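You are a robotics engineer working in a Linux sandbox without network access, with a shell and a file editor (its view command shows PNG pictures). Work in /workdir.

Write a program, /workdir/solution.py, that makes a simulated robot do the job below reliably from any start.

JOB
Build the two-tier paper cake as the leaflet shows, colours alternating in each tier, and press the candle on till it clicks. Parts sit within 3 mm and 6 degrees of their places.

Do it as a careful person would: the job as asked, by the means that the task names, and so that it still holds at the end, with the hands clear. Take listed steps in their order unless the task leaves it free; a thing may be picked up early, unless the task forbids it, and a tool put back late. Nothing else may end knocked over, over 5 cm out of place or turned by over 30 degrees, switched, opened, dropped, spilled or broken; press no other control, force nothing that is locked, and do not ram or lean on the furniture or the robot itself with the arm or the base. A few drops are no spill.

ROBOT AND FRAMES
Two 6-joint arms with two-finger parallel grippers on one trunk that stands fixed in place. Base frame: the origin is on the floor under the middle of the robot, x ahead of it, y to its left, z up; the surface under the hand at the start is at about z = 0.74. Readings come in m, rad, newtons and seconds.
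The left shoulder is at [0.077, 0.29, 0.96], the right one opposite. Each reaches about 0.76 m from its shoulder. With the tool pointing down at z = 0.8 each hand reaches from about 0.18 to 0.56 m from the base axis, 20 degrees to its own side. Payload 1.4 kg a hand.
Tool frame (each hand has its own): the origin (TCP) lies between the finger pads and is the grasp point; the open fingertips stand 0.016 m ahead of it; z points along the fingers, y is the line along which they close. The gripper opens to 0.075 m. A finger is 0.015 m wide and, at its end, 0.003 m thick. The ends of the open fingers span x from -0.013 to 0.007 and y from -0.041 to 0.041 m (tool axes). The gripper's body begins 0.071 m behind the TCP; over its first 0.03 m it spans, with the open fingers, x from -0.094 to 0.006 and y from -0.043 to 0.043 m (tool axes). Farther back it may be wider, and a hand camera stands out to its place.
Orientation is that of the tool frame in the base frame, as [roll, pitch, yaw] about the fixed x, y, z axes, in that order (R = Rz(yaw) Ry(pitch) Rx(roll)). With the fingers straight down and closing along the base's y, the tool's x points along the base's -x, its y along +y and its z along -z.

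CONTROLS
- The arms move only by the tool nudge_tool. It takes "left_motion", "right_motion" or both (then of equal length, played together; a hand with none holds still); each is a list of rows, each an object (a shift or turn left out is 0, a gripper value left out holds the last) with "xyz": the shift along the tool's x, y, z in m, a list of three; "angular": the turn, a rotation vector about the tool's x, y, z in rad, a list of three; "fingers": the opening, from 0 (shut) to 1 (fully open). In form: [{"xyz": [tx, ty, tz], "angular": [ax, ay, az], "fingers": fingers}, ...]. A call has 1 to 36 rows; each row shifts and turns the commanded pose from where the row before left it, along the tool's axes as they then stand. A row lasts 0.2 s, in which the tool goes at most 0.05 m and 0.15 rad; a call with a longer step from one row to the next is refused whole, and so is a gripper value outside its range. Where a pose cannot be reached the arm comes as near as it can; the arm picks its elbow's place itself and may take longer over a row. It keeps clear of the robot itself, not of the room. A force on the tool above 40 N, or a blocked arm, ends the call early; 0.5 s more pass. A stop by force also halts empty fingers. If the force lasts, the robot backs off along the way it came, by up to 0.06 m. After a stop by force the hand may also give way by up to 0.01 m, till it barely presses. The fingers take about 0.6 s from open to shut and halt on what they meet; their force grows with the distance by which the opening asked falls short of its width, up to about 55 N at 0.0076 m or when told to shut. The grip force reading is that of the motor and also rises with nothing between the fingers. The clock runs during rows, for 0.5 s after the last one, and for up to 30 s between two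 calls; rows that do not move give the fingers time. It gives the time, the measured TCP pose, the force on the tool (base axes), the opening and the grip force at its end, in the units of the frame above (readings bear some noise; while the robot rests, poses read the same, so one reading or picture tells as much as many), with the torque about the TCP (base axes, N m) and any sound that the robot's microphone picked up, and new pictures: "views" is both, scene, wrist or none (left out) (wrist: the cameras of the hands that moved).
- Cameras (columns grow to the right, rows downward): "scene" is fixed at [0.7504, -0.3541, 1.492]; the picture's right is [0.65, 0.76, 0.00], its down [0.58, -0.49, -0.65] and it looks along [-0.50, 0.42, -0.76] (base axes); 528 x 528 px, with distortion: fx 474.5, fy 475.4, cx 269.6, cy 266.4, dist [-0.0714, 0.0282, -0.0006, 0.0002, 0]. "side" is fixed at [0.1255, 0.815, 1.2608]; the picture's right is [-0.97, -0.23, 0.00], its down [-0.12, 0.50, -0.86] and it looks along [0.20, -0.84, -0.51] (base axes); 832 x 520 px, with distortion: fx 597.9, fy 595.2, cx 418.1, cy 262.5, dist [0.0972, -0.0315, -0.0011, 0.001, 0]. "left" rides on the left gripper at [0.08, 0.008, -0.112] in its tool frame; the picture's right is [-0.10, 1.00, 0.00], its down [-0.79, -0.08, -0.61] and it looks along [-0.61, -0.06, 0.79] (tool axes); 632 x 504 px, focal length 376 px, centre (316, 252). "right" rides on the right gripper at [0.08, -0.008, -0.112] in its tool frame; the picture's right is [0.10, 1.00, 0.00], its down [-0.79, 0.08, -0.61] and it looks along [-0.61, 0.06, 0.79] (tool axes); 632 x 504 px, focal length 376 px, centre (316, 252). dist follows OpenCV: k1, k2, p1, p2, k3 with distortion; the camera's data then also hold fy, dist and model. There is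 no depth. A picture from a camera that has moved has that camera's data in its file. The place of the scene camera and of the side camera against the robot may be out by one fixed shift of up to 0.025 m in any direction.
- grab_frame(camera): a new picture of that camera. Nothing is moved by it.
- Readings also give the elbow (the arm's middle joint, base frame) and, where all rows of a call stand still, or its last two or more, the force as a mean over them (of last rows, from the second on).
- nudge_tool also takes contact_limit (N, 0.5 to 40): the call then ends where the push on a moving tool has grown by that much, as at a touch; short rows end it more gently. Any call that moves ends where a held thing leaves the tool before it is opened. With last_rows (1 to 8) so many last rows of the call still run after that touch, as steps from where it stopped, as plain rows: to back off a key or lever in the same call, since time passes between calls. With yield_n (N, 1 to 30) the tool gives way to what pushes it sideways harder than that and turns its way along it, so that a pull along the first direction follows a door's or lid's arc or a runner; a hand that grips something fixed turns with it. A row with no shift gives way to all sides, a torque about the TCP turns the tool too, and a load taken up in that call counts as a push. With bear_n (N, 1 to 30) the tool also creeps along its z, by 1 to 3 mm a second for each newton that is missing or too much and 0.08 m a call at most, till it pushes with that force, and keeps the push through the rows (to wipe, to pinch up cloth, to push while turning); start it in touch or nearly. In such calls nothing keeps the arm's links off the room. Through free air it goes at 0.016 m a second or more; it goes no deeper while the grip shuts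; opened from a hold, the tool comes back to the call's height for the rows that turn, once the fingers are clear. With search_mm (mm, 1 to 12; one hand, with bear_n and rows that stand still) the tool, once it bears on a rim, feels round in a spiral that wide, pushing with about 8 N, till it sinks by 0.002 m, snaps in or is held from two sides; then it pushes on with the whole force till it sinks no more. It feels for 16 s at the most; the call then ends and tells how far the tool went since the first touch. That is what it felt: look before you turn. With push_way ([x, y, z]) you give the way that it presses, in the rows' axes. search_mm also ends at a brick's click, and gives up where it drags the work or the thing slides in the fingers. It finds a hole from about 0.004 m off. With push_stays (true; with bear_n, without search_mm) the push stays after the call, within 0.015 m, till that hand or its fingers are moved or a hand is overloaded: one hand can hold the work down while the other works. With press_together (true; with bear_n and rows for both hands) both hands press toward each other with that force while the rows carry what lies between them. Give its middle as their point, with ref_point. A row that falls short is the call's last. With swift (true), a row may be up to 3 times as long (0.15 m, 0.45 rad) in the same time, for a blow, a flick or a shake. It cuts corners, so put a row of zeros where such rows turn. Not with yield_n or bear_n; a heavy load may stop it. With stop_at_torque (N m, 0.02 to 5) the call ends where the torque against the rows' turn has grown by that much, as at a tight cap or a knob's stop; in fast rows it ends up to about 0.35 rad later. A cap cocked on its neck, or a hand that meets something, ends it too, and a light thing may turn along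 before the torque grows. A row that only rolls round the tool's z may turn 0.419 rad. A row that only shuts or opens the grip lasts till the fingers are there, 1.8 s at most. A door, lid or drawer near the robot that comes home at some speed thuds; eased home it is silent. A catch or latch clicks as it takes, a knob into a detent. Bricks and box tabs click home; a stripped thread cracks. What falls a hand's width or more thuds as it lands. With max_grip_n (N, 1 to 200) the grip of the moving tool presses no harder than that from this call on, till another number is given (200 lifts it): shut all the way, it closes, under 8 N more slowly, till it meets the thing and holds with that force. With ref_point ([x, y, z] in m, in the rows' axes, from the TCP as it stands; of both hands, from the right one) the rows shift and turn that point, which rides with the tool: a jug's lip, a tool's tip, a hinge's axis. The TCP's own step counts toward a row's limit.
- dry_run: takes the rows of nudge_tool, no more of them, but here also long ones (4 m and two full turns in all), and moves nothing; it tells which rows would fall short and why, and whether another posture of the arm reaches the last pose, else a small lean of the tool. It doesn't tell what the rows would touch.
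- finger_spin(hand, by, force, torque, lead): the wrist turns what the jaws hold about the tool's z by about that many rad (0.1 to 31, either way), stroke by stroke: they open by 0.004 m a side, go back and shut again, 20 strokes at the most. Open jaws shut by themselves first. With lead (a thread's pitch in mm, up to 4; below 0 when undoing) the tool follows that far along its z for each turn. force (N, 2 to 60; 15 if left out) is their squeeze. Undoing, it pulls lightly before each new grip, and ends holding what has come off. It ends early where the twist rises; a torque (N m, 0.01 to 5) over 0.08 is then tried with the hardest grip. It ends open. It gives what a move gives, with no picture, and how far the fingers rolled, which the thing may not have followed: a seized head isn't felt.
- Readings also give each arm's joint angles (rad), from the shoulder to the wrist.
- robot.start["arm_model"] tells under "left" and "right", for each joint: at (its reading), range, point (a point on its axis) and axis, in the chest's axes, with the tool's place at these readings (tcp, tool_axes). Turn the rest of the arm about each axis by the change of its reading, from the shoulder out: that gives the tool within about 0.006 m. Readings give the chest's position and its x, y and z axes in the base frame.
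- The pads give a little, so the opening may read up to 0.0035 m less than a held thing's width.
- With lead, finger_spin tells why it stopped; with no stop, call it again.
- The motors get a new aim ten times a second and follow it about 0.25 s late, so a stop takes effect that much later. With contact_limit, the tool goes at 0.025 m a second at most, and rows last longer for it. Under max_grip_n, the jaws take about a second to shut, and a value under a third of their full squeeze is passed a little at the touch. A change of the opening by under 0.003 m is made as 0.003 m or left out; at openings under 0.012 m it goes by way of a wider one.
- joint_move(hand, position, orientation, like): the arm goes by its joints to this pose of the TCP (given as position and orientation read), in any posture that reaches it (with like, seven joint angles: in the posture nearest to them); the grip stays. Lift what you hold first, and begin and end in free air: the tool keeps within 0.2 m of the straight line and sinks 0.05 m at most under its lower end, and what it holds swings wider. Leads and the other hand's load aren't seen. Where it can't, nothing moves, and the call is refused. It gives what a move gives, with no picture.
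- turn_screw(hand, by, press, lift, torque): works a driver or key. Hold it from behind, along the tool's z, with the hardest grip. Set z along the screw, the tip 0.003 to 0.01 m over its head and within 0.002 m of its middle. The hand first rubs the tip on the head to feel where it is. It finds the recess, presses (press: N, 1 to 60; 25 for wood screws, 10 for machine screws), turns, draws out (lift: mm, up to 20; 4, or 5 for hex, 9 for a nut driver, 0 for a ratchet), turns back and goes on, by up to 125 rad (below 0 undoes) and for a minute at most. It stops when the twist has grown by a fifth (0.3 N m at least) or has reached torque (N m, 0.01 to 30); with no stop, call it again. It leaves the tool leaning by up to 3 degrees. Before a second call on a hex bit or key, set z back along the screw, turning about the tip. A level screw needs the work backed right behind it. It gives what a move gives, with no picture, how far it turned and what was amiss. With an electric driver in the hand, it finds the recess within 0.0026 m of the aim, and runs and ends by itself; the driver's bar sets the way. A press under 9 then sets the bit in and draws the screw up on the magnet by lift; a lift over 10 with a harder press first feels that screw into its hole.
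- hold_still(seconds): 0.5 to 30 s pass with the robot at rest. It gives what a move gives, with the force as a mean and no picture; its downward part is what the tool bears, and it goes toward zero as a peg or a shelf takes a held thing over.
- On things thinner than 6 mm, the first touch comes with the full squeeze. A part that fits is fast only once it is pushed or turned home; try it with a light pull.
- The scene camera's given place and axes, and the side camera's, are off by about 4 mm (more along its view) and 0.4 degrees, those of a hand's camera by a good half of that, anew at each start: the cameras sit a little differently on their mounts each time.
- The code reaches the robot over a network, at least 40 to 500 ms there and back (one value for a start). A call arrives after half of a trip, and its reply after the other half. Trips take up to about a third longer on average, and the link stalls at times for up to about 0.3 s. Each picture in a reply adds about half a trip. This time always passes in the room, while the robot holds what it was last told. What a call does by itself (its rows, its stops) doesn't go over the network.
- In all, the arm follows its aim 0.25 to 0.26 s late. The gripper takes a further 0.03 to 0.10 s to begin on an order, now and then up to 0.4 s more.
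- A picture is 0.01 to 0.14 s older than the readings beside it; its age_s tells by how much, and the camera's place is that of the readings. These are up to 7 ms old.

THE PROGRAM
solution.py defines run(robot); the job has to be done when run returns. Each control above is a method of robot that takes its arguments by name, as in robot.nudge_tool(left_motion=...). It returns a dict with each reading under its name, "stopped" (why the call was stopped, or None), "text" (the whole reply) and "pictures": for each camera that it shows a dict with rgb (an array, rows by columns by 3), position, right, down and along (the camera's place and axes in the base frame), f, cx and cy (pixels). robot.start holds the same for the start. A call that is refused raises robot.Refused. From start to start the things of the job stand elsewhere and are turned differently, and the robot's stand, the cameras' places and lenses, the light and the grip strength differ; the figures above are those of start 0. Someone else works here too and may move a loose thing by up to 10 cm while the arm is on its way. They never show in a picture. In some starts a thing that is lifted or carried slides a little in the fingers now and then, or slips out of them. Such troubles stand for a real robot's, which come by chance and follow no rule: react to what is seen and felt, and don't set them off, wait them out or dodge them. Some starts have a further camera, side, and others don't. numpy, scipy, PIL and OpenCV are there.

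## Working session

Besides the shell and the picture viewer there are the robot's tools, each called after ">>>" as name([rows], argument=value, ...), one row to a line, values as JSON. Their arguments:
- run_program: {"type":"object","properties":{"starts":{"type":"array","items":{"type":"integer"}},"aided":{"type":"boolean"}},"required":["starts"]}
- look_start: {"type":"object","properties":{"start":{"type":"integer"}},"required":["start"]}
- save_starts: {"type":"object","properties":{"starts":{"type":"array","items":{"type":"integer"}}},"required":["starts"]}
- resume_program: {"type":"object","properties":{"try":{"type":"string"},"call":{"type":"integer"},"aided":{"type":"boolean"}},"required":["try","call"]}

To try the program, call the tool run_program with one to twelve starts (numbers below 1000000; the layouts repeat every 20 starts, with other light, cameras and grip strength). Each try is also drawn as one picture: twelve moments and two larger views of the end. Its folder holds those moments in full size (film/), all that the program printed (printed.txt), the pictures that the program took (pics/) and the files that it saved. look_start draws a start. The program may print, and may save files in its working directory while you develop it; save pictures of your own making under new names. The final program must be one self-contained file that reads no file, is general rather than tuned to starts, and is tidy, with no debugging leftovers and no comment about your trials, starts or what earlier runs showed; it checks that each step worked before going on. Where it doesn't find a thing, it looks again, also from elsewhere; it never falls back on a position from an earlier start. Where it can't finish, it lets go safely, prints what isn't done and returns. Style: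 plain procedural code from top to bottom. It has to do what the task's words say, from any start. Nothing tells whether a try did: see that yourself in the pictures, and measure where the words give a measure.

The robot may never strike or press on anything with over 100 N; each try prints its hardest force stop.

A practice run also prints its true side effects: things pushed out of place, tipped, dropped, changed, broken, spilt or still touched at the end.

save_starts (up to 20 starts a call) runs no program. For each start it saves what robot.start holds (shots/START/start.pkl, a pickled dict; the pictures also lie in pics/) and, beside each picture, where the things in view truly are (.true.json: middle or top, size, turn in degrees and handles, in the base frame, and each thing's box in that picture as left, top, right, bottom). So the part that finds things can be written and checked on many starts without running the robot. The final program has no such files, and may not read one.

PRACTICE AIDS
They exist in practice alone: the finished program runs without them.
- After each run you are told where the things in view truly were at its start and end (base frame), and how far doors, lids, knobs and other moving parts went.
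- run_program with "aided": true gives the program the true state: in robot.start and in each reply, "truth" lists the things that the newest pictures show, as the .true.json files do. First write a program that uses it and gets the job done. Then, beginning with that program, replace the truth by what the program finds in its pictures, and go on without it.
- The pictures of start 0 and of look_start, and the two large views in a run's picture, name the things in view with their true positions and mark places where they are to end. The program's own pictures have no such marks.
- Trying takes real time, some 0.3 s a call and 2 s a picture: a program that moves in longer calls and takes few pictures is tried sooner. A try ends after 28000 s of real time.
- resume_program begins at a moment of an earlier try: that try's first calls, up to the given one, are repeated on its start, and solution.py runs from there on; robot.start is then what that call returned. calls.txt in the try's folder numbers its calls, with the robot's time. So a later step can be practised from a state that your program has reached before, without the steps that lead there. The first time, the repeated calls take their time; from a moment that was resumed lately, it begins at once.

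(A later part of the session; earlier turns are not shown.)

View /workdir/runs/045_start386/film.png

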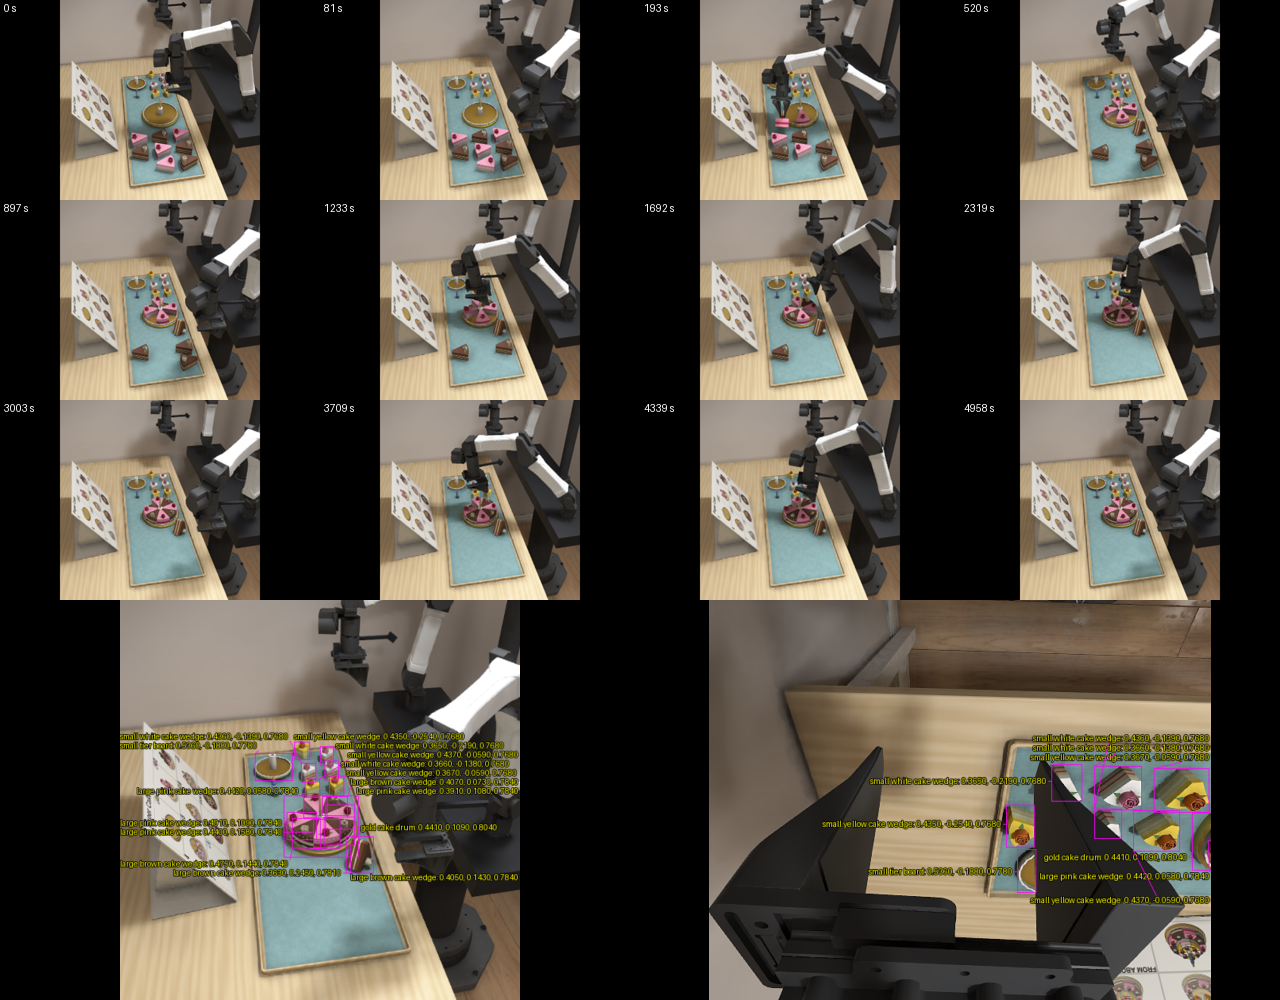

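```bash
cd /workdir && sed -n 150,216p runs/045_start386/trace.txt | cut -c1-190; grep -n "^def " src/p4*.py
```

```text
 171  362.4 look left 0:0.82 2:0.79 12:0.69 16:0.72 held [68.3 -0.5 58.4] [  0.3 179.8   1. ]
 171  362.4 RISE pink 0.1 [0.6 0.6 0.2]
 173  367.6 glide z861 [ 0.6 -0.6  0.5 -0.1 -0.2  0. ] F [0.0, -0.7, -0.4] gap 33.3
 174  367.6 look left 0:0.84 2:0.77 4:0.79 12:0.74 16:0.76 
 174  367.6 SEATED 2:0.7/0.7 3:0.9/0.9 4:1.2/0.1 misfits []
 174  367.6 PLAN left pink#1 seat 0 lean 0 spin 255 cost 0.45  cpu 0.5
 175  373.0 travel left [568. 287. 853.] [ 0.1  0.3  2.1  0.2 -0.3  0.6] q [ 0.12  1.04  0.75  1.25  1.56 -1.65]
 176  373.0 look left 0:0.84 1:0.82 5:0.79 8:0.67 
 177  376.6 glide z820 [-0.7  0.2 -0.3 -0.   0.1  0. ] F [-3.4, 1.1, -0.4] gap 33.3
 178  376.6 look left 1:0.81 5:0.81 8:0.66 
 178  376.6 settle True 0 [-0.2 -0.6  0.1 -0.   0.   0.1]
 179  379.4 glide z803 [-1.2 -0.2 -1.6  0.1  0.4  0.1] F [1.1, 0.1, -0.3] gap 33.3
 180  379.4 look left 1:0.79 5:0.78 8:0.67 
 180  379.4 settle True 0 [-1.  -0.4 -1.2  0.   0.4  0.1]
 182  383.2 look left 5:0.78 8:0.64 15:0.27? held [-16.6 -66.3  57.2] [142.5 109.5  -0.4]
 183  386.1 glide z822 [ 0.1 -0.2 -0.3 -0.   0.2  0. ] F [4.2, -1.1, -0.7] gap 18.6
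 183  386.1 PICK True gap 18.6 11.8
 184  390.1 travel left [512. 112. 874.] [ 0.2 -1.   0.4 -0.3 -0.2  0.1] q [ 0.49  0.96  0.82  1.26  1.55 -1.27]
 185  390.1 look left 0:0.80 2:0.80 3:0.78 4:0.83 held [-16.4 -67.4  56.4] [-142.7 -109.5   -0.3]
 186  393.0 glide z860 [ 0.4 -1.  -0.1 -0.1  0.  -0.1] F [3.6, -1.1, 0.4] gap 18.6
 187  393.0 look left 0:0.81 2:0.80 3:0.77 4:0.85 held [-16.4 -67.4  56.4] [-142.7 -109.5   -0.3]
 187  393.0 settle True 0 [ 0.5 -0.5 -0.1 -0.1  0.  -0.1]
 188  396.4 glide z835 [-1.6  1.3 -4.8  0.1  0.5 -0. ] F [-2.5, 1.5, -0.4] gap 18.6
 189  398.5 glide z826 [-0.1  0.5  0.2 -0.1  0.1  0.4] F [-0.4, -0.4, 0.3] gap 18.6
 190  398.5 look left 0:0.78 2:0.80 3:0.78 4:0.86 held [-16.4 -67.4  56.4] [-142.7 -109.5   -0.3]
 191  400.8 settle True 1 [0.2 0.5 0.8 0.  0.3 0.4]
 192  403.3 glide z813 [ 2.4 -0.2  3.5 -0.2 -0.2  0.1] F [2.1, -1.4, -0.1] gap 18.6
 193  403.3 look left 0:0.79 2:0.80 3:0.78 held [-16.4 -67.4  56.4] [-142.7 -109.5   -0.3]
 193  403.3 RISE pink 1.3 [0.3 0.3 1.2]
 195  408.4 glide z858 [0.7 0.6 0.1 0.  0.1 0.1] F [4.8, -2.3, 1.2] gap 32.7
 196  408.4 look left 0:0.80 1:0.79 2:0.81 3:0.77 4:0.86 
 196  408.4 SEATED 1:0.5/0.2 2:0.8/0.9 3:0.9/1.0 4:1.2/0.2 misfits []
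 196  408.4 INSPECT
 197  416.0 travel left [431. 100. 907.] [-0.9  1.7  0.5  0.2  0.1  0.2] q [0.43 0.83 0.94 1.37 1.51 0.54]
 198  416.0 look left 0:0.84 1:0.77 2:0.85 3:0.79 4:0.79 5:0.81 8:0.83 9:0.83 10:0.74 12:0.78 16:0.76 
 198  416.0 SEATED 1:0.6/0.2 2:0.7/0.9 3:0.8/1.0 4:1.2/0.3 misfits []
 198  416.0 PLAN left brown#5 seat 135 lean -9 spin 180 cost 0.26  cpu 2.5
 199  424.5 travel left [425. 280. 854.] [ 1.8  0.1  1.6 -0.2 -0.1  0.5] q [0.04 0.47 1.72 0.71 1.56 0.1 ]
 200  424.5 look left 0:0.83 1:0.78 3:0.84 5:0.83 8:0.81 
 201  427.9 glide z821 [ 2.3  0.1  2.  -0.  -0.2 -0.1] F [1.2, 0.2, -0.6] gap 35.0
 202  427.9 look left 0:0.82 1:0.78 3:0.81 5:0.79 8:0.81 
 202  427.9 settle True 0 [ 1.8  0.   2.   0.  -0.2 -0.1]
 203  430.8 glide z804 [ 1.1  0.7  1.9  0.  -0.3  0. ] F [-1.3, -0.1, 0.4] gap 35.0
 204  430.8 look left 0:0.80 1:0.76 3:0.78 5:0.77 6:0.83 8:0.78 
 206  434.7 settle True 2 [ 0.3 -0.1  0.3 -0.  -0.2  0.1]
 208  437.7 look left 0:0.79 1:0.79 3:0.80 6:0.83 8:0.81 held [-59.2  -0.1  69.5] [179.4   0.2 -14.4]
 209  440.7 glide z824 [-2.4 -0.5 -2.9 -0.1  0.1 -0. ] F [-0.8, -0.2, -1.5] gap 19.0
 209  440.7 PICK True gap 19.0 11.3
 210  440.7 !! nudge_tool stopped in row 15 (left hand): the held thing left the tool; the commanded pose is now the measured one ['stopped in row 15 (left hand): the held thing left the too
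 213  450.8 glide z938 [-1.   1.   0.2  0.   0.   0.1] F [-0.5, 0.8, -0.7] gap 34.0
 214  450.8 look left 0:0.81 1:0.73 2:0.82 3:0.79 4:0.85 10:0.73 11:0.72 13:0.79 14:0.80 16:0.75 
 214  450.8 SEATED 1:0.4/0.4 2:0.8/0.9 3:1.0/1.0 4:1.3/0.3 misfits []
 215  455.7 travel left [359. 154. 965.] [ 0.4  0.7  1.4  0.4  0.2 -0.2] q [0.41 0.47 1.31 1.39 1.55 0.16]
 216  455.7 look left 0:0.82 1:0.73 2:0.83 3:0.80 4:0.83 6:0.82 8:0.83 9:0.84 10:0.78 11:0.82 12:0.81 14:0.80 15:0.79 
 216  455.7 ROUND 5 [378.11 156.88 764.85]
 217  463.6 travel left [319. 104. 864.] [-2.   0.4  1.2 -0.2  0.5  0.1] q [0.76 0.17 2.1  0.67 2.02 1.38]
 218  463.6 look left 0:0.69 1:0.78 2:0.78 3:0.81 4:0.71 6:0.80 7:0.81 8:0.76 
 219  469.6 travel left [392. 146. 887.] [-0.4  0.7  0.2  0.3  0.1 -0. ] q [0.41 0.73 1.23 1.3  1.54 0.15]
 220  469.6 look left 0:0.83 1:0.71 2:0.82 3:0.84 4:0.82 9:0.84 10:0.73 12:0.79 15:0.79 
 221  477.3 travel left [340. 226. 864.] [-0.3  0.   0.7  0.5  0.4  0.4] q [ 0.1   0.03  2.27  0.53  1.12 -1.  ]
 222  477.3 look left 0:0.76 1:0.82 2:0.82 3:0.85 4:0.81 9:0.68 10:0.69 11:0.68 12:0.71 13:0.79 14:0.65 15:0.72 16:0.73 
 223  483.2 travel left [351. 157. 885.] [-0.9  1.3 -0.4  0.2  0.   0.1] q [0.43 0.29 1.86 0.81 1.56 0.17]
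 224  483.2 look left 0:0.82 1:0.75 2:0.81 3:0.80 4:0.80 9:0.82 10:0.73 12:0.80 15:0.80 
 224  483.2 ATTITUDE score 0.34
 224  483.2 NOTFOUND None cpu 8.8
 225  493.6 travel left [370.  86. 962.] [ 0.8 -0.5  0.  -0.  -0.1  0.3] q [0.57 0.54 1.2  1.32 1.55 0.25]
 226  493.6 look left 0:0.80 1:0.68 2:0.84 3:0.81 4:0.81 10:0.77 11:0.77 13:0.78 14:0.79 15:0.74 16:0.77 
8:def start_filter(start):
24:def known_parts():
28:def pose_of(part):
32:def middle_of(part):
36:def centre_of(part):
40:def turn_between(kind, a, b):
44:def lies(part):
49:def loosen(parts, pivot, spreads):
58:def loosen_level(parts, shift, turn, upward=0.0, tip=0.0):
62:def put(part, pose):
69:def pads_of(part):
75:def forget_play(hand):
87:def snapshot():
92:def restore(saved):
100:def advance(step):
109:def filter_step(terms, taken):
124:def tray_tint(arm, tint):
135:def make_view(hand, picture):
147:def solids_of(part):
151:def aim(view):
163:def project(view, points):
168:def passage(points, eye, pose, planes):
176:def in_sight(view, points, solids):
187:def far_points(view, step):
193:def likeness(tint, colours):
198:def colour_map(view, colour):
204:def link_of(view, part):
217:def pixel_rows(view, centre, points, normals):
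225:def outline(view, part):
254:def edges_near(view, pixels, normals, colours, reach):
270:def fit_outlines(view, parts):
301:def open_pixels(view):
311:def colour_scores(view, faces, places, turn):
329:def colour_search(view, faces, pivot, radius, turn, count=1):
353:def faces_of(kind, pose):
358:def unsure_of(view, part):
363:def mistakable(view, part):
368:def align(view, part):
388:def beside_ray(view, point, other):
394:def look_alikes(view, kind, pose):
402:def place_best(view, part, poses):
419:def grounds(view, kind):
429:def discover(view, kind, spot, radius):
445:def sampled(view, image, points, blur):
451:def knobs_of(kind):
457:def evidence(view, kind, poses, blur):
481:def best_attitude(views, kind, place):
515:def note_tray(view):
528:def mean_match(parts):
533:def best_fit(view, parts, trials, bar):
555:def slopes_of(view):
563:def slopes_at(view, points):
568:def clear_of_others(view, points):
572:def remember_looks(view, part):
585:def slide_of(view, part):
607:def follow_held(view, part):
624:def follow_nudged(view, parts):
637:def fit_in_place(view, parts):
653:def fixed(part):
658:def study(hand, picture, at_rest=True):
```

```bash
cd /workdir && sed -n 296,514p src/p4*.py; sed -n 620,700p src/p4*.py
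```

```text
        taken += step
        aim(view)
    state["spread"] = spread


def open_pixels(view):
    """Where the picture is not covered by the hand or what it holds."""
    if "open" not in view:
        points = far_points(view, 4)
        mask = np.zeros(points.shape[:2], np.float32)
        mask.flat[in_sight(view, points.reshape(-1, 3), view["near"])] = 1
        view["open"] = cv2.resize(mask, tuple(view["size"]), interpolation=cv2.INTER_NEAREST)
    return view["open"]


def colour_scores(view, faces, places, turn):
    """How well the face samples show their colours when turned and set at each of the places."""
    pixels = project(view, places[:, None] + faces[:, :3] @ rotation(turn * UP).T)
    pixels = np.clip(np.rint(pixels), 0, view["size"] - 1).astype(int)
    index = pixels[..., 1] * view["size"][0] + pixels[..., 0]
    shown, scores = open_pixels(view).ravel()[index], np.ones(len(places))
    colours = np.unique(faces[:, 3]).astype(int)
    for colour in colours:
        group = faces[:, 3] == colour
        hits = (colour_map(view, abs(colour)).ravel()[index[:, group]] * shown[:, group]).sum(1)
        count = shown[:, group].sum(1)
        if colour > 0:
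            scores *= (hits / np.maximum(count, 0.6 * group.sum())) ** (1 / (colours > 0).sum())
        else:
            scores *= 1 - 0.7 * hits / np.maximum(count, 1)
    return scores


def colour_search(view, faces, pivot, radius, turn, count=1):
    """The best level moves, within a radius and a turn about pivot, of face samples: (score, move)."""
    faces = faces - np.r_[pivot, 0]
    step = np.clip(radius / 4, 2, 6)
    line_of_steps = np.arange(-(radius // step), radius // step + 1) * step
    places = pivot + np.array(np.meshgrid(line_of_steps, line_of_steps, 0)).reshape(3, -1).T
    places = places[(abs(project(view, places) - view["centre"]) < view["size"] / 2 + 60).all(1)]
    turns = np.arange(-(turn // (step / 18)), turn // (step / 18) + 1) * step / 18
    scores = np.array([colour_scores(view, faces, places, angle) for angle in turns])
    around = np.array(np.meshgrid((-1, 0, 1), (-1, 0, 1), 0)).reshape(3, -1).T
    moves = []
    while len(moves) < count and scores.size and scores.max() > 0.2:
        row, column = np.unravel_index(scores.argmax(), scores.shape)
        place, angle = places[column], turns[row]
        scores[:, norm(places - place, axis=1) < 22] = 0
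        for fine in (step / 2, step / 3, step / 5):
            angles = angle + (np.array([-1, 0, 1]) * fine / 18 if turn else np.zeros(1))
            local = np.array([colour_scores(view, faces, place + fine * around, a) for a in angles])
            row, column = np.unravel_index(local.argmax(), local.shape)
            place, angle = place + fine * around[column], angles[row]
        moves.append((local.max(), frame(place, angle * UP) @ frame(-pivot)))
    return moves


def faces_of(kind, pose):
    faces = MODELS[kind]["faces"]
    return np.c_[carried(pose, faces[:, :3]), faces[:, 3]]


def unsure_of(view, part):
    link = link_of(view, part)[0]
    return np.sqrt(((link @ state["spread"]) * link).sum(1))


def mistakable(view, part):
    """Whether the camera's place against a wedge is so unsure that a like one could be taken for it."""
    return not MODELS[part["kind"]]["round"] and unsure_of(view, part)[:2].max() > 12


def align(view, part):
    """Find a part by its colours where the filter is too unsure to go by edges."""
    (link, centre), unsure = link_of(view, part), unsure_of(view, part)
    faces = faces_of(part["kind"], part["pose"])
    seen = faces[in_sight(view, faces[:, :3], view["near"] + view["far"])]
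    if unsure[:2].max() < 1.5 or len(seen) < 0.6 * len(faces):
        return
    turn = 0 if MODELS[part["kind"]]["round"] else 3 * unsure[5] + 0.1
    for score, move in colour_search(view, faces, centre[:3, 3], 3 * unsure[:2].max() + 4, turn):
        if score > 0.45:
            points = seen[:, :3].repeat(2, 0)
            normals = np.tile(np.eye(2), (len(seen), 1))
            misses = ((project(view, carried(move, points)) - project(view, points)) * normals).sum(1)
            rows = pixel_rows(view, centre, points, normals)
            weights = np.full(len(rows), 0.5 / np.square(rows[:, :2]).sum())
            step, state["spread"] = filter_step([(link, rows, misses, weights)], np.zeros(SIZE))
            advance(step)
            aim(view)


def beside_ray(view, point, other):
    """How far another point lies from the ray through a point."""
    eye = view["camera"][:3, 3]
    return norm(np.cross(point - eye, other - eye)) / norm(point - eye)


def look_alikes(view, kind, pose):
    """The poses in plain sight that show the same colours as this one: a small wedge is nearly equilateral."""
    model, solids = MODELS[kind], view["near"] + view["far"]
    pivot, faces = frame(model["middle"] + (4, 0, 0)), model["faces"][model["faces"][:, 3] > 0, :3]
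    poses = [pose @ pivot @ frame(NONE, turn * UP) @ inv(pivot) for turn in ((0, -2.1, 2.1) if kind in SMALL else (0,))]
    return [pose for pose in poses if len(in_sight(view, carried(pose, faces), solids)) > 0.7 * len(faces)]


def place_best(view, part, poses):
    """Put a lost part at the level pose that fits best, if any fits well: very well, if the part has fallen."""
    saved = snapshot()
    best = (0.72 if part["fell"] else 0.6, saved, None)
    for pose in poses:
        put(part, pose)
        loosen_level([part], 3, 0.1, *((6, 0.08) if "stub" in MODELS[part["kind"]] else ()))
        aim(view)
        fit_outlines(view, [part])
        if part["shown"] >= 30 and part["match"] > best[0]:
            best = (part["match"], snapshot(), part["match"])
        restore(saved)
    restore(best[1])
    part.update(match=best[2], doubt=best[2] is None)
    aim(view)


def grounds(view, kind):
    """Where a part of this kind may stand, each as a spot and a radius: on the cake after a fall, or on the table."""
    camera, drum = view["camera"], only("drum")
    ahead, above = camera[:3, :3] @ (0, -0.3, 1), camera[2, 3] - TRAY_HEIGHT
    table = [(camera[:3, 3] - ahead * above / ahead[2], 1.1 * above)]
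    if kind in state["falls"] and kind in LARGE + SMALL and drum["pose"] is not None:
        return [(np.r_[drum["pose"][:2, 3], floor_height(kind)], 1.4 * MODELS[kind]["size"])] + table
    return table


def discover(view, kind, spot, radius):
    """Give what stands of this kind round a spot, and is not yet explained, to the parts that are in doubt."""
    model, family = MODELS[kind], [part for part in state["parts"] if part["kind"] == kind]
    rest = frame(spot - model["middle"] * (1, 1, 0))
    pivot, turn = carried(rest, model["middle"]), 0 if model["round"] else np.pi
    for score, move in colour_search(view, faces_of(kind, rest), pivot, radius, turn, len(family) + 2):
        place = carried(move, pivot)
        doubted = [part for part in family if part["doubt"] and part["seat"] is None and not part["hand"]]
        explained = any(beside_ray(view, place, middle_of(part))
                        < (20 if part["match"] else 30 + 3 * unsure_of(view, part)[:2].max())
                        for part in family if not part["doubt"])
        if score > 0.4 and doubted and not explained:
            part = min(doubted, key=lambda other: 150 if other["pose"] is None else norm(middle_of(other) - place))
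            place_best(view, part, look_alikes(view, kind, move @ rest))


def sampled(view, image, points, blur):
    """A blurred image at a table of points, with nothing where the hand covers it."""
    image = cv2.GaussianBlur((image.T * open_pixels(view).T).T.astype(np.float32), (0, 0), blur)
    return cv2.remap(image, project(view, points).astype(np.float32), None, cv2.INTER_LINEAR)


def knobs_of(kind):
    """The middles of a part's upright cylinders, which look alike from all sides, with their colours."""
    return [(np.array([x, 0, (low + high) / 2]), COLOUR[colour])
            for x, _, low, high, _, colour in MODELS[kind]["posts"]]


def evidence(view, kind, poses, blur):
    """How well a part, at each of the poses, explains the edges and the colours in a view."""
    model, eyes = MODELS[kind], (inv(poses) @ view["camera"][:, 3])[:, :3]
    edges, skin, planes = model["edges"][::2], model["skin"], model["solids"][0]

    def placed(points):
        return points[:, :3] @ poses[:, :3, :3].transpose(0, 2, 1) + poses[:, None, :3, 3]

    def facing(points):
        return (eyes @ planes[:, :3].T > planes[:, 3]) @ (points[:, :3] @ planes[:, :3].T > planes[:, 3] - 1).T

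    # As complex numbers, the squares of the slopes tell which way edges run, whichever side is the brighter.
    grain = np.square(slopes_of(view)[..., :3] + 1j * slopes_of(view)[..., 3:]).sum(2)
    grain = sampled(view, np.dstack([grain.real, grain.imag]), placed(edges), blur) @ (1, 1j)
    along = (project(view, placed(edges[:, :3] + edges[:, 3:6])) - project(view, placed(edges))) @ (1, 1j)
    lines = -(grain / (abs(grain) + 0.5 / blur) * np.conj(along / abs(along)) ** 2).real
    colours = sampled(view, colour_map(view, skin[0, 3]), placed(skin), blur) - 0.3
    inside = placed(0.8 * edges[::2, :3] + 0.2 * model["middle"])
    score = (lines * facing(edges)).sum(1) / (facing(edges).sum(1) + 10) + 0.6 * (colours * facing(skin)).mean(1)
    for knob, colour in knobs_of(kind):
        score += 0.4 * sampled(view, colour_map(view, colour), placed(knob + 4 * spokes(4)), 3).mean(1)
    return score - sampled(view, colour_map(view, COLOUR["teal"]) > 0.3, inside, blur).mean(1)


def best_attitude(views, kind, place):
    """The pose near a place, turned any way about its rose or shaft, that explains the views best, and how well."""
    model, (knob, colour), span = MODELS[kind], knobs_of(kind)[0], np.arange(-128, 129, 4)
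    spots = np.stack(np.meshgrid(place[0] + span, place[1] + span, TRAY_HEIGHT + np.arange(8, 140, 4)), 3)
    spots, hints = spots.reshape(len(span), -1, 3), ((colour, 6), (model["skin"][0, 3], 25))
    odds = np.prod([0.1 + sampled(view, colour_map(view, hint), spots, blur)
                    for view, (hint, blur) in product(views, hints)], 0)
    others = [part for part in known_parts() if not part["doubt"]]
    taken = [carried(part["pose"], knob) for part in others if part["kind"] == kind]
    middles = np.array([middle_of(part) for part in others]).reshape(-1, 1, 3)

    def scores(poses, blur):
        poses = poses @ frame(-knob)
        sunk = TRAY_HEIGHT - poses[:, 2, 3] - (poses[:, 2, :3] @ model["edges"][:, :3].T).min(1)
        apart = norm((poses @ frame(model["middle"]))[:, :3, 3] - middles, axis=2).min(0, initial=np.inf)
        clash = np.maximum(sunk, 0) / 40 + np.maximum(1 - apart / (0.75 * model["size"]), 0)
        return np.mean([evidence(view, kind, poses, blur) for view in views], 0) - clash

    seeds = []
    for count in (120, 60, 40, 40, 20, 20):
        for spot in taken:
            odds[norm(spots - spot, axis=2) < 18] = 0
        taken = [spots.reshape(-1, 3)[odds.argmax()]]
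        poses = np.array([frame(taken[0], turn) for turn in Rotation.random(3000, 0).as_matrix()])
        seeds += list(poses[np.argsort(-scores(poses, 8))[:count]])
    poses, steps = np.array(seeds), np.vstack([np.zeros(6), np.eye(6), -np.eye(6)]) * np.repeat((1, 0.035), 3)
    for size in np.geomspace(5, 0.5, 24):
        trials = (poses[:, None] @ [frame(*step.reshape(2, 3)) for step in size * steps]).reshape(-1, 4, 4)
        fits = scores(trials, 1.5 + size)
        best = fits.reshape(len(poses), -1).argmax(1) + len(steps) * np.arange(len(poses))
        poses = trials[best[np.argsort(-fits[best])[:int(0.9 * len(best))]]]
    return poses[0] @ frame(-knob), fits.max()


    if part["match"]:
        remember_looks(view, part)


def follow_nudged(view, parts):
    """Fit parts that no longer match where they were. A wedge may have gone round with the board."""
    if parts[0]["kind"] in SMALL and parts[0]["seat"] is not None:
        trials = [(only("board")["pose"], frame(NONE, turn * UP), (0.5, 0.5, 0, 0, 0, 0.04), 0)
                  for turn in (-0.3, -0.2, -0.1, 0.1, 0.2, 0.3)]
        best_fit(view, parts, trials, max(mean_match(parts) + 0.08, FAIR_MATCH))
    pivot, still = centre_of(parts[0]), np.eye(4)
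    trials = [(pivot, still, (1.5, 1.5, 0, 0, 0, 0.04), 0), (pivot, still, (10, 10, 0, 0, 0, 0.2), 0.04)]
    if len(parts) == 1:
        trials.append((pivot, still, (3, 3, 4, 0.06, 0.06, 0.06), 0.1))
    best_fit(view, parts, trials, max(mean_match(parts) + 0.06, GOOD_MATCH))


def fit_in_place(view, parts):
    """Fit the fingers and those of the parts that turn out to be where the filter has them."""
    fingers = [{"kind": kind, "hand": view["hand"], "pose": frame((0, side * view["gap"] / 2, 0))}
               for kind, side in (("finger+", 1), ("finger-", -1))]
    saved = snapshot()
    for _ in range(4):
        fit_outlines(view, fingers + parts)
        poor = [part for part in parts if part["match"] is not None and part["match"] < FAIR_MATCH]
        if not poor:
            break
        limit = (min(part["match"] for part in poor) + FAIR_MATCH) / 2
        parts = [part for part in parts if part["match"] is None or part["match"] > limit]
        restore(saved)
        aim(view)


def fixed(part):
    """Whether a part can move only with the whole cake: it is on the dowel or under the board."""
    return part["seat"] is not None and part["kind"] not in SMALL and only("board")["seat"] is not None


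def study(hand, picture, at_rest=True):
    """Take in a new picture from a hand's camera. None if it fits nowhere and the arm may not be at rest."""
    forget_play(hand)
    view = make_view(hand, picture)
    for part in state["parts"]:
        part["match"] = None
    standing = [part for part in known_parts() if not part["hand"] and not (part["doubt"] and lies(part))]
    saved = snapshot()
    for part in sorted(standing, key=lambda other: unsure_of(view, other)[:2].max()):
        if not part["doubt"] and not mistakable(view, part):
            align(view, part)
    standing = [part for part in standing if not mistakable(view, part)]
    fit_in_place(view, standing)
    matches = [part["match"] for part in standing if part["match"] is not None and not part["doubt"]]
    if not at_rest and len(matches) > 1 and max(matches) < FAIR_MATCH:
        restore(saved)
        return None
    for part in standing:
        group = cake() if part["kind"] == "drum" else [part]
        if fixed(part):
            part["doubt"] = False
        elif sum(member["shown"] for member in group if member["match"] is not None) >= 30:
            lost = part["doubt"] and part["seat"] is None
            if mean_match(group) < GOOD_MATCH and not lost:
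                follow_nudged(view, group)
            part["doubt"] = bool(mean_match(group) < (GOOD_MATCH if lost else FAIR_MATCH - 0.05 * (not part["doubt"])))
    for kind in dict.fromkeys(part["kind"] for part in state["parts"] if part["doubt"] and part["seat"] is None):
        if not seated() if kind == "drum" else state["linked"]:
            for spot, radius in grounds(view, kind):
                discover(view, kind, spot, radius)
    note_tray(view)
    return view
```

```bash
cd /workdir && python3 dev/m.py 045_start386 216 218 222 228 && cat dev/m.py | head -30
```

```text
import sys,cv2,numpy as np,glob
# m.py run n1 n2 ... : montage of overlays
r=sys.argv[1];ims=[]
for n in sys.argv[2:]:
    im=cv2.imread(f'/workdir/runs/{r}/v{int(n):04d}.jpg')[:800,130:1134]
    im=cv2.resize(im,None,fx=.66,fy=.66,interpolation=cv2.INTER_AREA);cv2.putText(im,n,(5,20),0,.7,(0,0,255),2);ims.append(im)
c=2 if len(ims)<5 else 3
while len(ims)%c: ims.append(ims[0]*0)
cv2.imwrite('/workdir/tmp/m.png',np.vstack([np.hstack(ims[i:i+c]) for i in range(0,len(ims),c)]))
```

View /workdir/tmp/m.png

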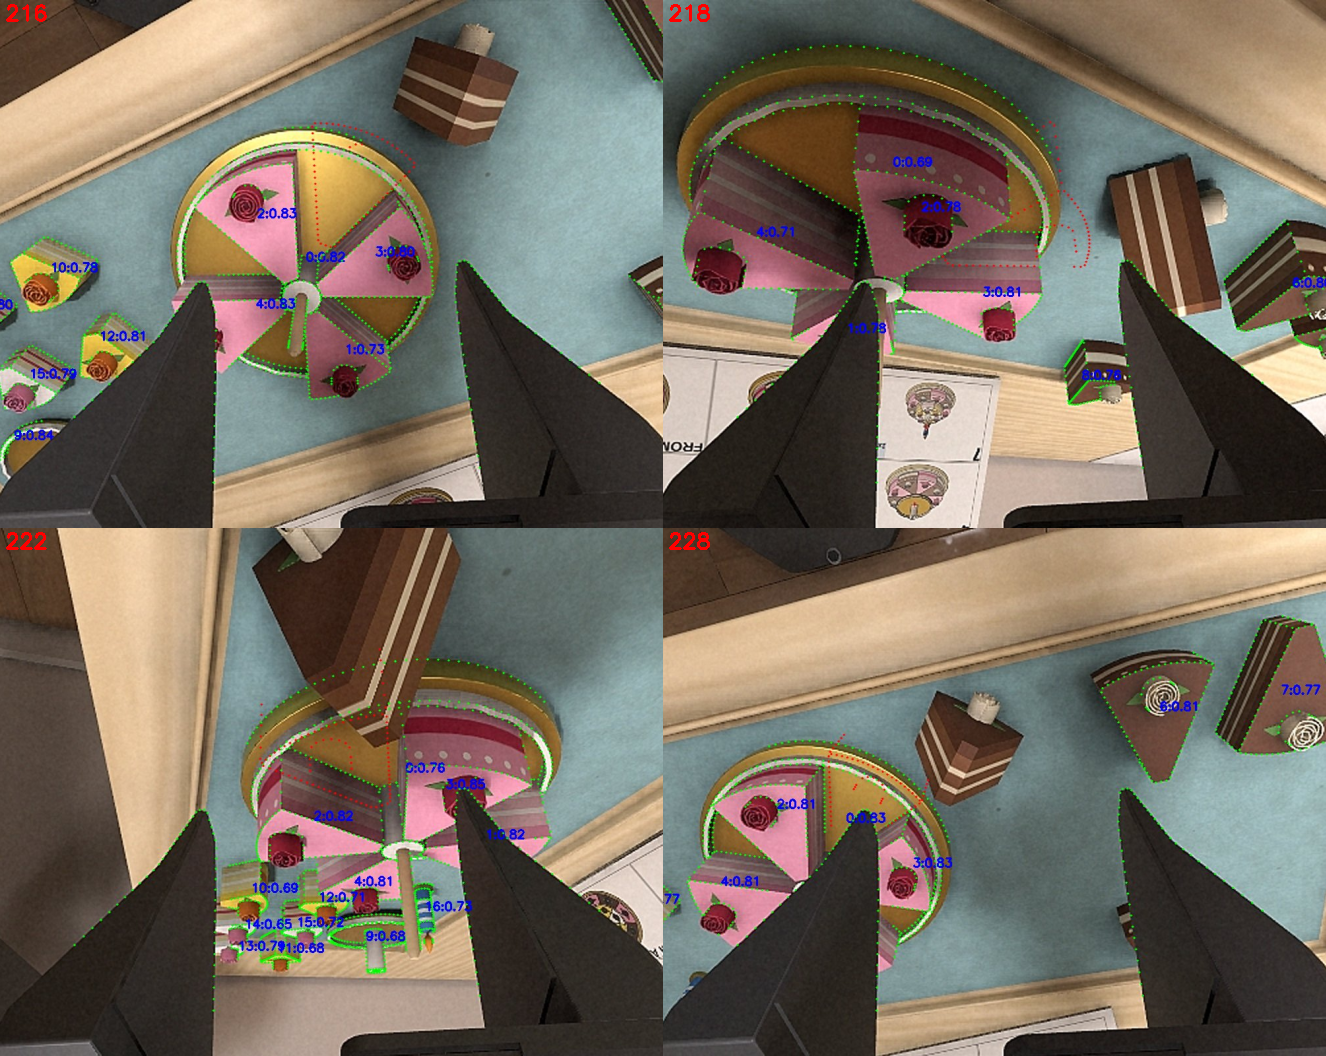

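```bash
cd /workdir && for s in 392 385; do echo == $s; grep -E "PLAN|PICK|ROUND|FOUND|UPRIGHT|ASIDE|TOSS|ATTITUDE|!!" runs/045_start$s/trace.txt | tail -22 | cut -c1-150; done; sed -n 120,225p src/p4*.py; sed -n 515,528p src/p4*.py; sed -n 563,572p src/p4*.py
```

```text
== 392
 242  540.5 PICK True gap 18.9 13.6
 260  569.8 PLAN left brown#7 seat 225 lean 9 spin 0 cost 0.31  cpu 1.6
 269  587.0 PICK True gap 19.1 7.0
 285  617.6 PLAN left brown#8 seat 45 lean -9 spin 285 cost 0.46  cpu 0.9
 295  644.1 PICK True gap 18.9 9.2
 308  668.3 PLAN left brown#6 seat 315 lean 9 spin 255 cost 1.12  cpu 0.5
 320  693.6 TOSS brown 6 [547. 436. 823.] tilt 79
 326  707.3 ROUND 6 [547.18 435.91 764.85]
 334  730.9 ATTITUDE score 0.46
 334  730.9 NOTFOUND None cpu 7.3
 391  856.2 ROUND 6 [547.18 435.91 764.85]
 399  879.5 ATTITUDE score 0.45
 399  879.5 NOTFOUND None cpu 7.7
 399  879.5 ROUND 6 [547.12 436.09 764.85]
 407  908.5 ATTITUDE score 0.40
 407  908.5 NOTFOUND None cpu 7.6
 463 1050.3 ROUND 6 [547.18 435.91 764.85]
 471 1074.8 ATTITUDE score 0.48
 471 1074.8 NOTFOUND None cpu 7.0
 471 1074.8 ROUND 6 [547.12 436.09 764.85]
 479 1103.3 ATTITUDE score 0.46
 479 1103.3 NOTFOUND None cpu 6.9
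== 385
 211  527.0 UPRIGHT 1 None
 211  527.0 ASIDE None
 213  538.9 ROUND 1 [484.82 258.17 768.31]
 221  563.9 ATTITUDE score 1.04
 221  563.9 FOUND None [485. 259. 768.] tilt 89 down [-0.52 -0.85 -0.01] cpu 7.6
 221  563.9 UPRIGHT 1 None
 221  563.9 ASIDE None
 223  575.3 ROUND 1 [484.59 258.6  768.44]
 231  600.2 ATTITUDE score 1.06
 231  600.2 FOUND None [485. 258. 769.] tilt 90 down [-0.52 -0.85 -0.01] cpu 7.3
 231  600.2 UPRIGHT 1 None
 231  600.2 ASIDE None
 233  611.4 ROUND 1 [484.9  258.37 768.53]
 241  636.4 ATTITUDE score 1.05
 241  636.4 FOUND None [485. 258. 768.] tilt 90 down [-0.52 -0.85 -0.01] cpu 7.4
 241  636.4 UPRIGHT 1 None
 241  636.4 ASIDE None
 243  647.6 ROUND 1 [484.83 258.64 768.45]
 251  672.5 ATTITUDE score 1.05
 251  672.5 FOUND None [485. 259. 768.] tilt 89 down [-0.51 -0.86 -0.01] cpu 7.2
 251  672.5 UPRIGHT 1 None
 251  672.5 ASIDE None


# ---------------------------------------------------------------- seeing

def tray_tint(arm, tint):
    """The tray's tint in a hand's camera: the least red of the tints that fill much of its first pictures."""
    if len(arm["tints"]) < 30000:
        samples = tint[::8, ::8].reshape(-1, 3)
        arm["tints"] = np.vstack([arm["tints"], samples[samples[:, 2] > np.percentile(samples[:, 2], 80) - 1.2]])
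    samples = arm["tints"]
    counts = cv2.GaussianBlur(np.histogram2d(samples[:, 0], samples[:, 1], 100, 2 * [(-1, 1)])[0], (0, 0), 1.5)
    peaks = np.argwhere((counts == cv2.dilate(counts, np.ones((5, 5)))) & (counts > 0.1 * counts.max()))
    return np.median(samples[(abs(samples[:, :2] - (peaks[0] / 50 - 0.99)) < 0.1).all(1)], 0)


def make_view(hand, picture):
    arm, rgb = state[hand], picture["rgb"].astype(np.float32)
    logs = np.log(cv2.GaussianBlur(rgb, (0, 0), 0.8) + 4)
    tint = np.dstack([logs[..., 0] - logs[..., 1], logs[..., 2] - logs[..., 1], logs[..., 1]])
    view = {"hand": hand, "tint": tint - tray_tint(arm, tint), "maps": {},
            "lab": 1.4 * cv2.GaussianBlur(cv2.cvtColor(np.sqrt(rgb / 255), cv2.COLOR_RGB2Lab), (0, 0), 0.8),
            "f": picture["f"], "centre": np.array([picture["cx"], picture["cy"]]) - 0.5,
            "size": np.array(rgb.shape[1::-1]), "joints": joints_now(hand), "gap": gap_now(hand)}
    aim(view)
    return view


def solids_of(part):
    return [(pose_of(part), solid) for solid in MODELS[part["kind"]]["solids"]]


def aim(view):
    """Bring the camera of a view, and all that can hide things in it, up to the filter."""
    arm = state[view["hand"]]
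    view["tool"], view["twists"] = true_tool(arm, view["joints"])
    view["camera"] = view["tool"] @ arm["mount"] @ frame(*arm["errors"][MOUNT].reshape(2, 3))
    view["near"] = [(view["tool"], solid + (0, 0, 0, 2.5)) for solid in gripper_solids(view["gap"])]
    view["far"] = [(np.eye(4), np.array([(1, 0, 0, SLAB[0]), (0, 0, 1, SLAB[1]), (0, 0, -1, -805)]))]
    for part in known_parts():
        if part["seat"] is not None or not part["doubt"]:
            view["near" if part["hand"] else "far"] += solids_of(part)


def project(view, points):
    local = (points - view["camera"][:3, 3]) @ view["camera"][:3, :3]
    return local[..., :2] / np.maximum(local[..., 2:], 1) * view["f"] + view["centre"]


def passage(points, eye, pose, planes):
    """The shares of the way from points to the eye at which it enters and leaves a solid."""
    normals = planes[:, :3] @ pose[:3, :3].T
    start = (points - pose[:3, 3]) @ normals.T - planes[:, 3]
    change = normals @ (eye - pose[:3, 3]) - planes[:, 3] - start + 1e-9
    return np.where(change < 0, -start / change, 0).max(1), np.where(change > 0, -start / change, 1).min(1)


def in_sight(view, points, solids):
    """The indices of the points that lie in the picture with no solid before them."""
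    eye, pixels = view["camera"][:3, 3], project(view, points)
    seen = np.flatnonzero(((pixels > 4) & (pixels < view["size"] - 5)).all(1))
    points = points + 2 * (eye - points) / norm(eye - points, axis=1)[:, None]
    for solid in solids:
        enter, leave = passage(points[seen], eye, *solid)
        seen = seen[enter >= leave]
    return seen


def far_points(view, step):
    """A point far out on the ray of every so many pixels."""
    pixels = np.dstack(np.meshgrid(*(np.arange(step // 2, size, step) for size in view["size"])))
    return carried(view["camera"], 600 * np.dstack([(pixels - view["centre"]) / view["f"], np.ones(pixels.shape[:2])]))


def likeness(tint, colours):
    table = COLOUR_TABLE[colours]
    return np.exp(-0.5 * np.square((tint - table[..., :3]) / table[..., 3:]).sum(-1))


def colour_map(view, colour):
    if colour not in view["maps"]:
        view["maps"][colour] = np.sqrt(likeness(view["tint"], int(colour)))
    return view["maps"][colour]


def link_of(view, part):
    """How the filter's state moves a part against the camera, in the axes of the part."""
    columns, link = state[view["hand"]]["columns"], np.zeros((6, SIZE))
    link[:, columns][:, MOUNT] = -adjoint(view["camera"])
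    if not part["hand"]:
        link[:, columns] -= view["twists"]
    centre = pose_of(part) @ frame(MODELS[part["kind"]]["middle"])
    link = inv(adjoint(centre)) @ link
    if "columns" in part:
        link[:, part["columns"]] = np.eye(6)
    return link, centre


def pixel_rows(view, centre, points, normals):
    """How far points move along normals in the picture as their part moves."""
    local = (points - view["camera"][:3, 3]) @ view["camera"][:3, :3]
    slope = np.c_[normals, -(normals * local[:, :2]).sum(1) / local[:, 2]] * view["f"] / local[:, 2:]
    slope = slope @ view["camera"][:3, :3].T @ centre[:3, :3]
    return np.c_[slope, np.cross(carried(inv(centre), points), slope)]


def outline(view, part):
def note_tray(view):
    """Widen the known floor of the tray by the largest teal patch in the view."""
    teal = (likeness(view["tint"][::4, ::4], COLOUR["teal"]) > 0.3).astype(np.uint8)
    count, labels, stats, _ = cv2.connectedComponentsWithStats(cv2.erode(teal, np.ones((3, 3))))
    if count > 1 and stats[1:, 4].max() > 400 and any(part["match"] for part in known_parts() if not part["hand"]):
        pixels = 4 * np.argwhere(labels == 1 + stats[1:, 4].argmax())[:, ::-1]
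        rays = np.c_[(pixels - view["centre"]) / view["f"], np.ones(len(pixels))] @ view["camera"][:3, :3].T
        rays = rays[rays[:, 2] < -0.6]
        eye = view["camera"][:3, 3]
        points = np.vstack([state["tray"], (eye + rays * (TRAY_HEIGHT - eye[2]) / rays[:, 2:])[:, :2]])
        state["tray"] = cv2.convexHull(points.astype(np.float32))[:, 0] if len(points) else state["tray"]


def mean_match(parts):
def slopes_at(view, points):
    pixels = project(view, points).astype(np.float32)
    return np.dstack([cv2.remap(half, pixels, None, cv2.INTER_LINEAR) for half in np.dsplit(slopes_of(view), 2)])


def clear_of_others(view, points):
    return in_sight(view, points, view["near"] + [(pose, planes + (0, 0, 0, 1.2)) for pose, planes in view["far"]])


def remember_looks(view, part):
```

```bash
cd /workdir && python3 dev/m.py 045_start392 326 328 330 332 334 && cp tmp/m.png tmp/a.png && python3 dev/m.py 045_start385 213 215 217 221 && cat dev/t_r2.py && cat dev/lib.py
```

```text
exec(open('/workdir/dev/t_round.py').read().split("if __name__")[0])
for run,end in [a.split('@') for a in sys.argv[1:]]:
    d=glob.glob('/workdir/runs/'+run)[0];L=load_log(d);S=load_states(d)
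    r=[r for r in rounds_of(d) if r['end']==int(end)][0]
    c={**r,'states':{n:S[n] for n in r['looks']},'pics':{n:picture_of(L,n) for n in r['looks']}}
    views=replay(c);kind=KIT[r['part']];A,f=best_attitude(views,kind,r['place'])
    T=[(np.round(np.array(t['centre'])*1e3),t['tilt']) for t in L[r['looks'][-1]][2].get('truth',[]) if kind in t['name'] and t['tilt']>9]
    print(run,end,kind,'place',r['place'].round(0),'found',carried(A,MODELS[kind]['middle']).round(0),'tilt %.0f score %.2f'%(tilt(A)/DEGREE,f),'true',T,'doubted',[idx(p) for p in state['parts'] if p['doubt']],flush=True)
    del L,S
import pickle,time,json,glob,sys,os
exec(compile(''.join(open(f).read() for f in sorted(glob.glob('/workdir/src/p*.py'))),'/workdir/tmp/all.py','exec'))
open('/workdir/tmp/all.py','w').write(''.join(open(f).read() for f in sorted(glob.glob('/workdir/src/p*.py'))))
exec(open('/workdir/dev/show.py').read())
_tray_tint=tray_tint
def tray_tint(arm,tint): return _tray_tint(arm,tint) if 'tints' in arm else (arm['teal'][:3]/arm['teal'][3]).astype(np.float32)
exec(open('/workdir/dev/io_.py').read())
def set_state(S,n):
    state.clear();state.update(pickle.loads(S[n]))
    for h in HANDS: state[h]['tints']=state[h]['tints'].astype(np.float32)
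def picture_of(L,n):
    h=L[n][1]['camera'];pic=dict(L[n][2]['pictures'][h]);pic['rgb']=cv2.imdecode(pic['rgb'],1);return h,pic
def idx(part): return [q is part for q in state['parts']].index(True)
```

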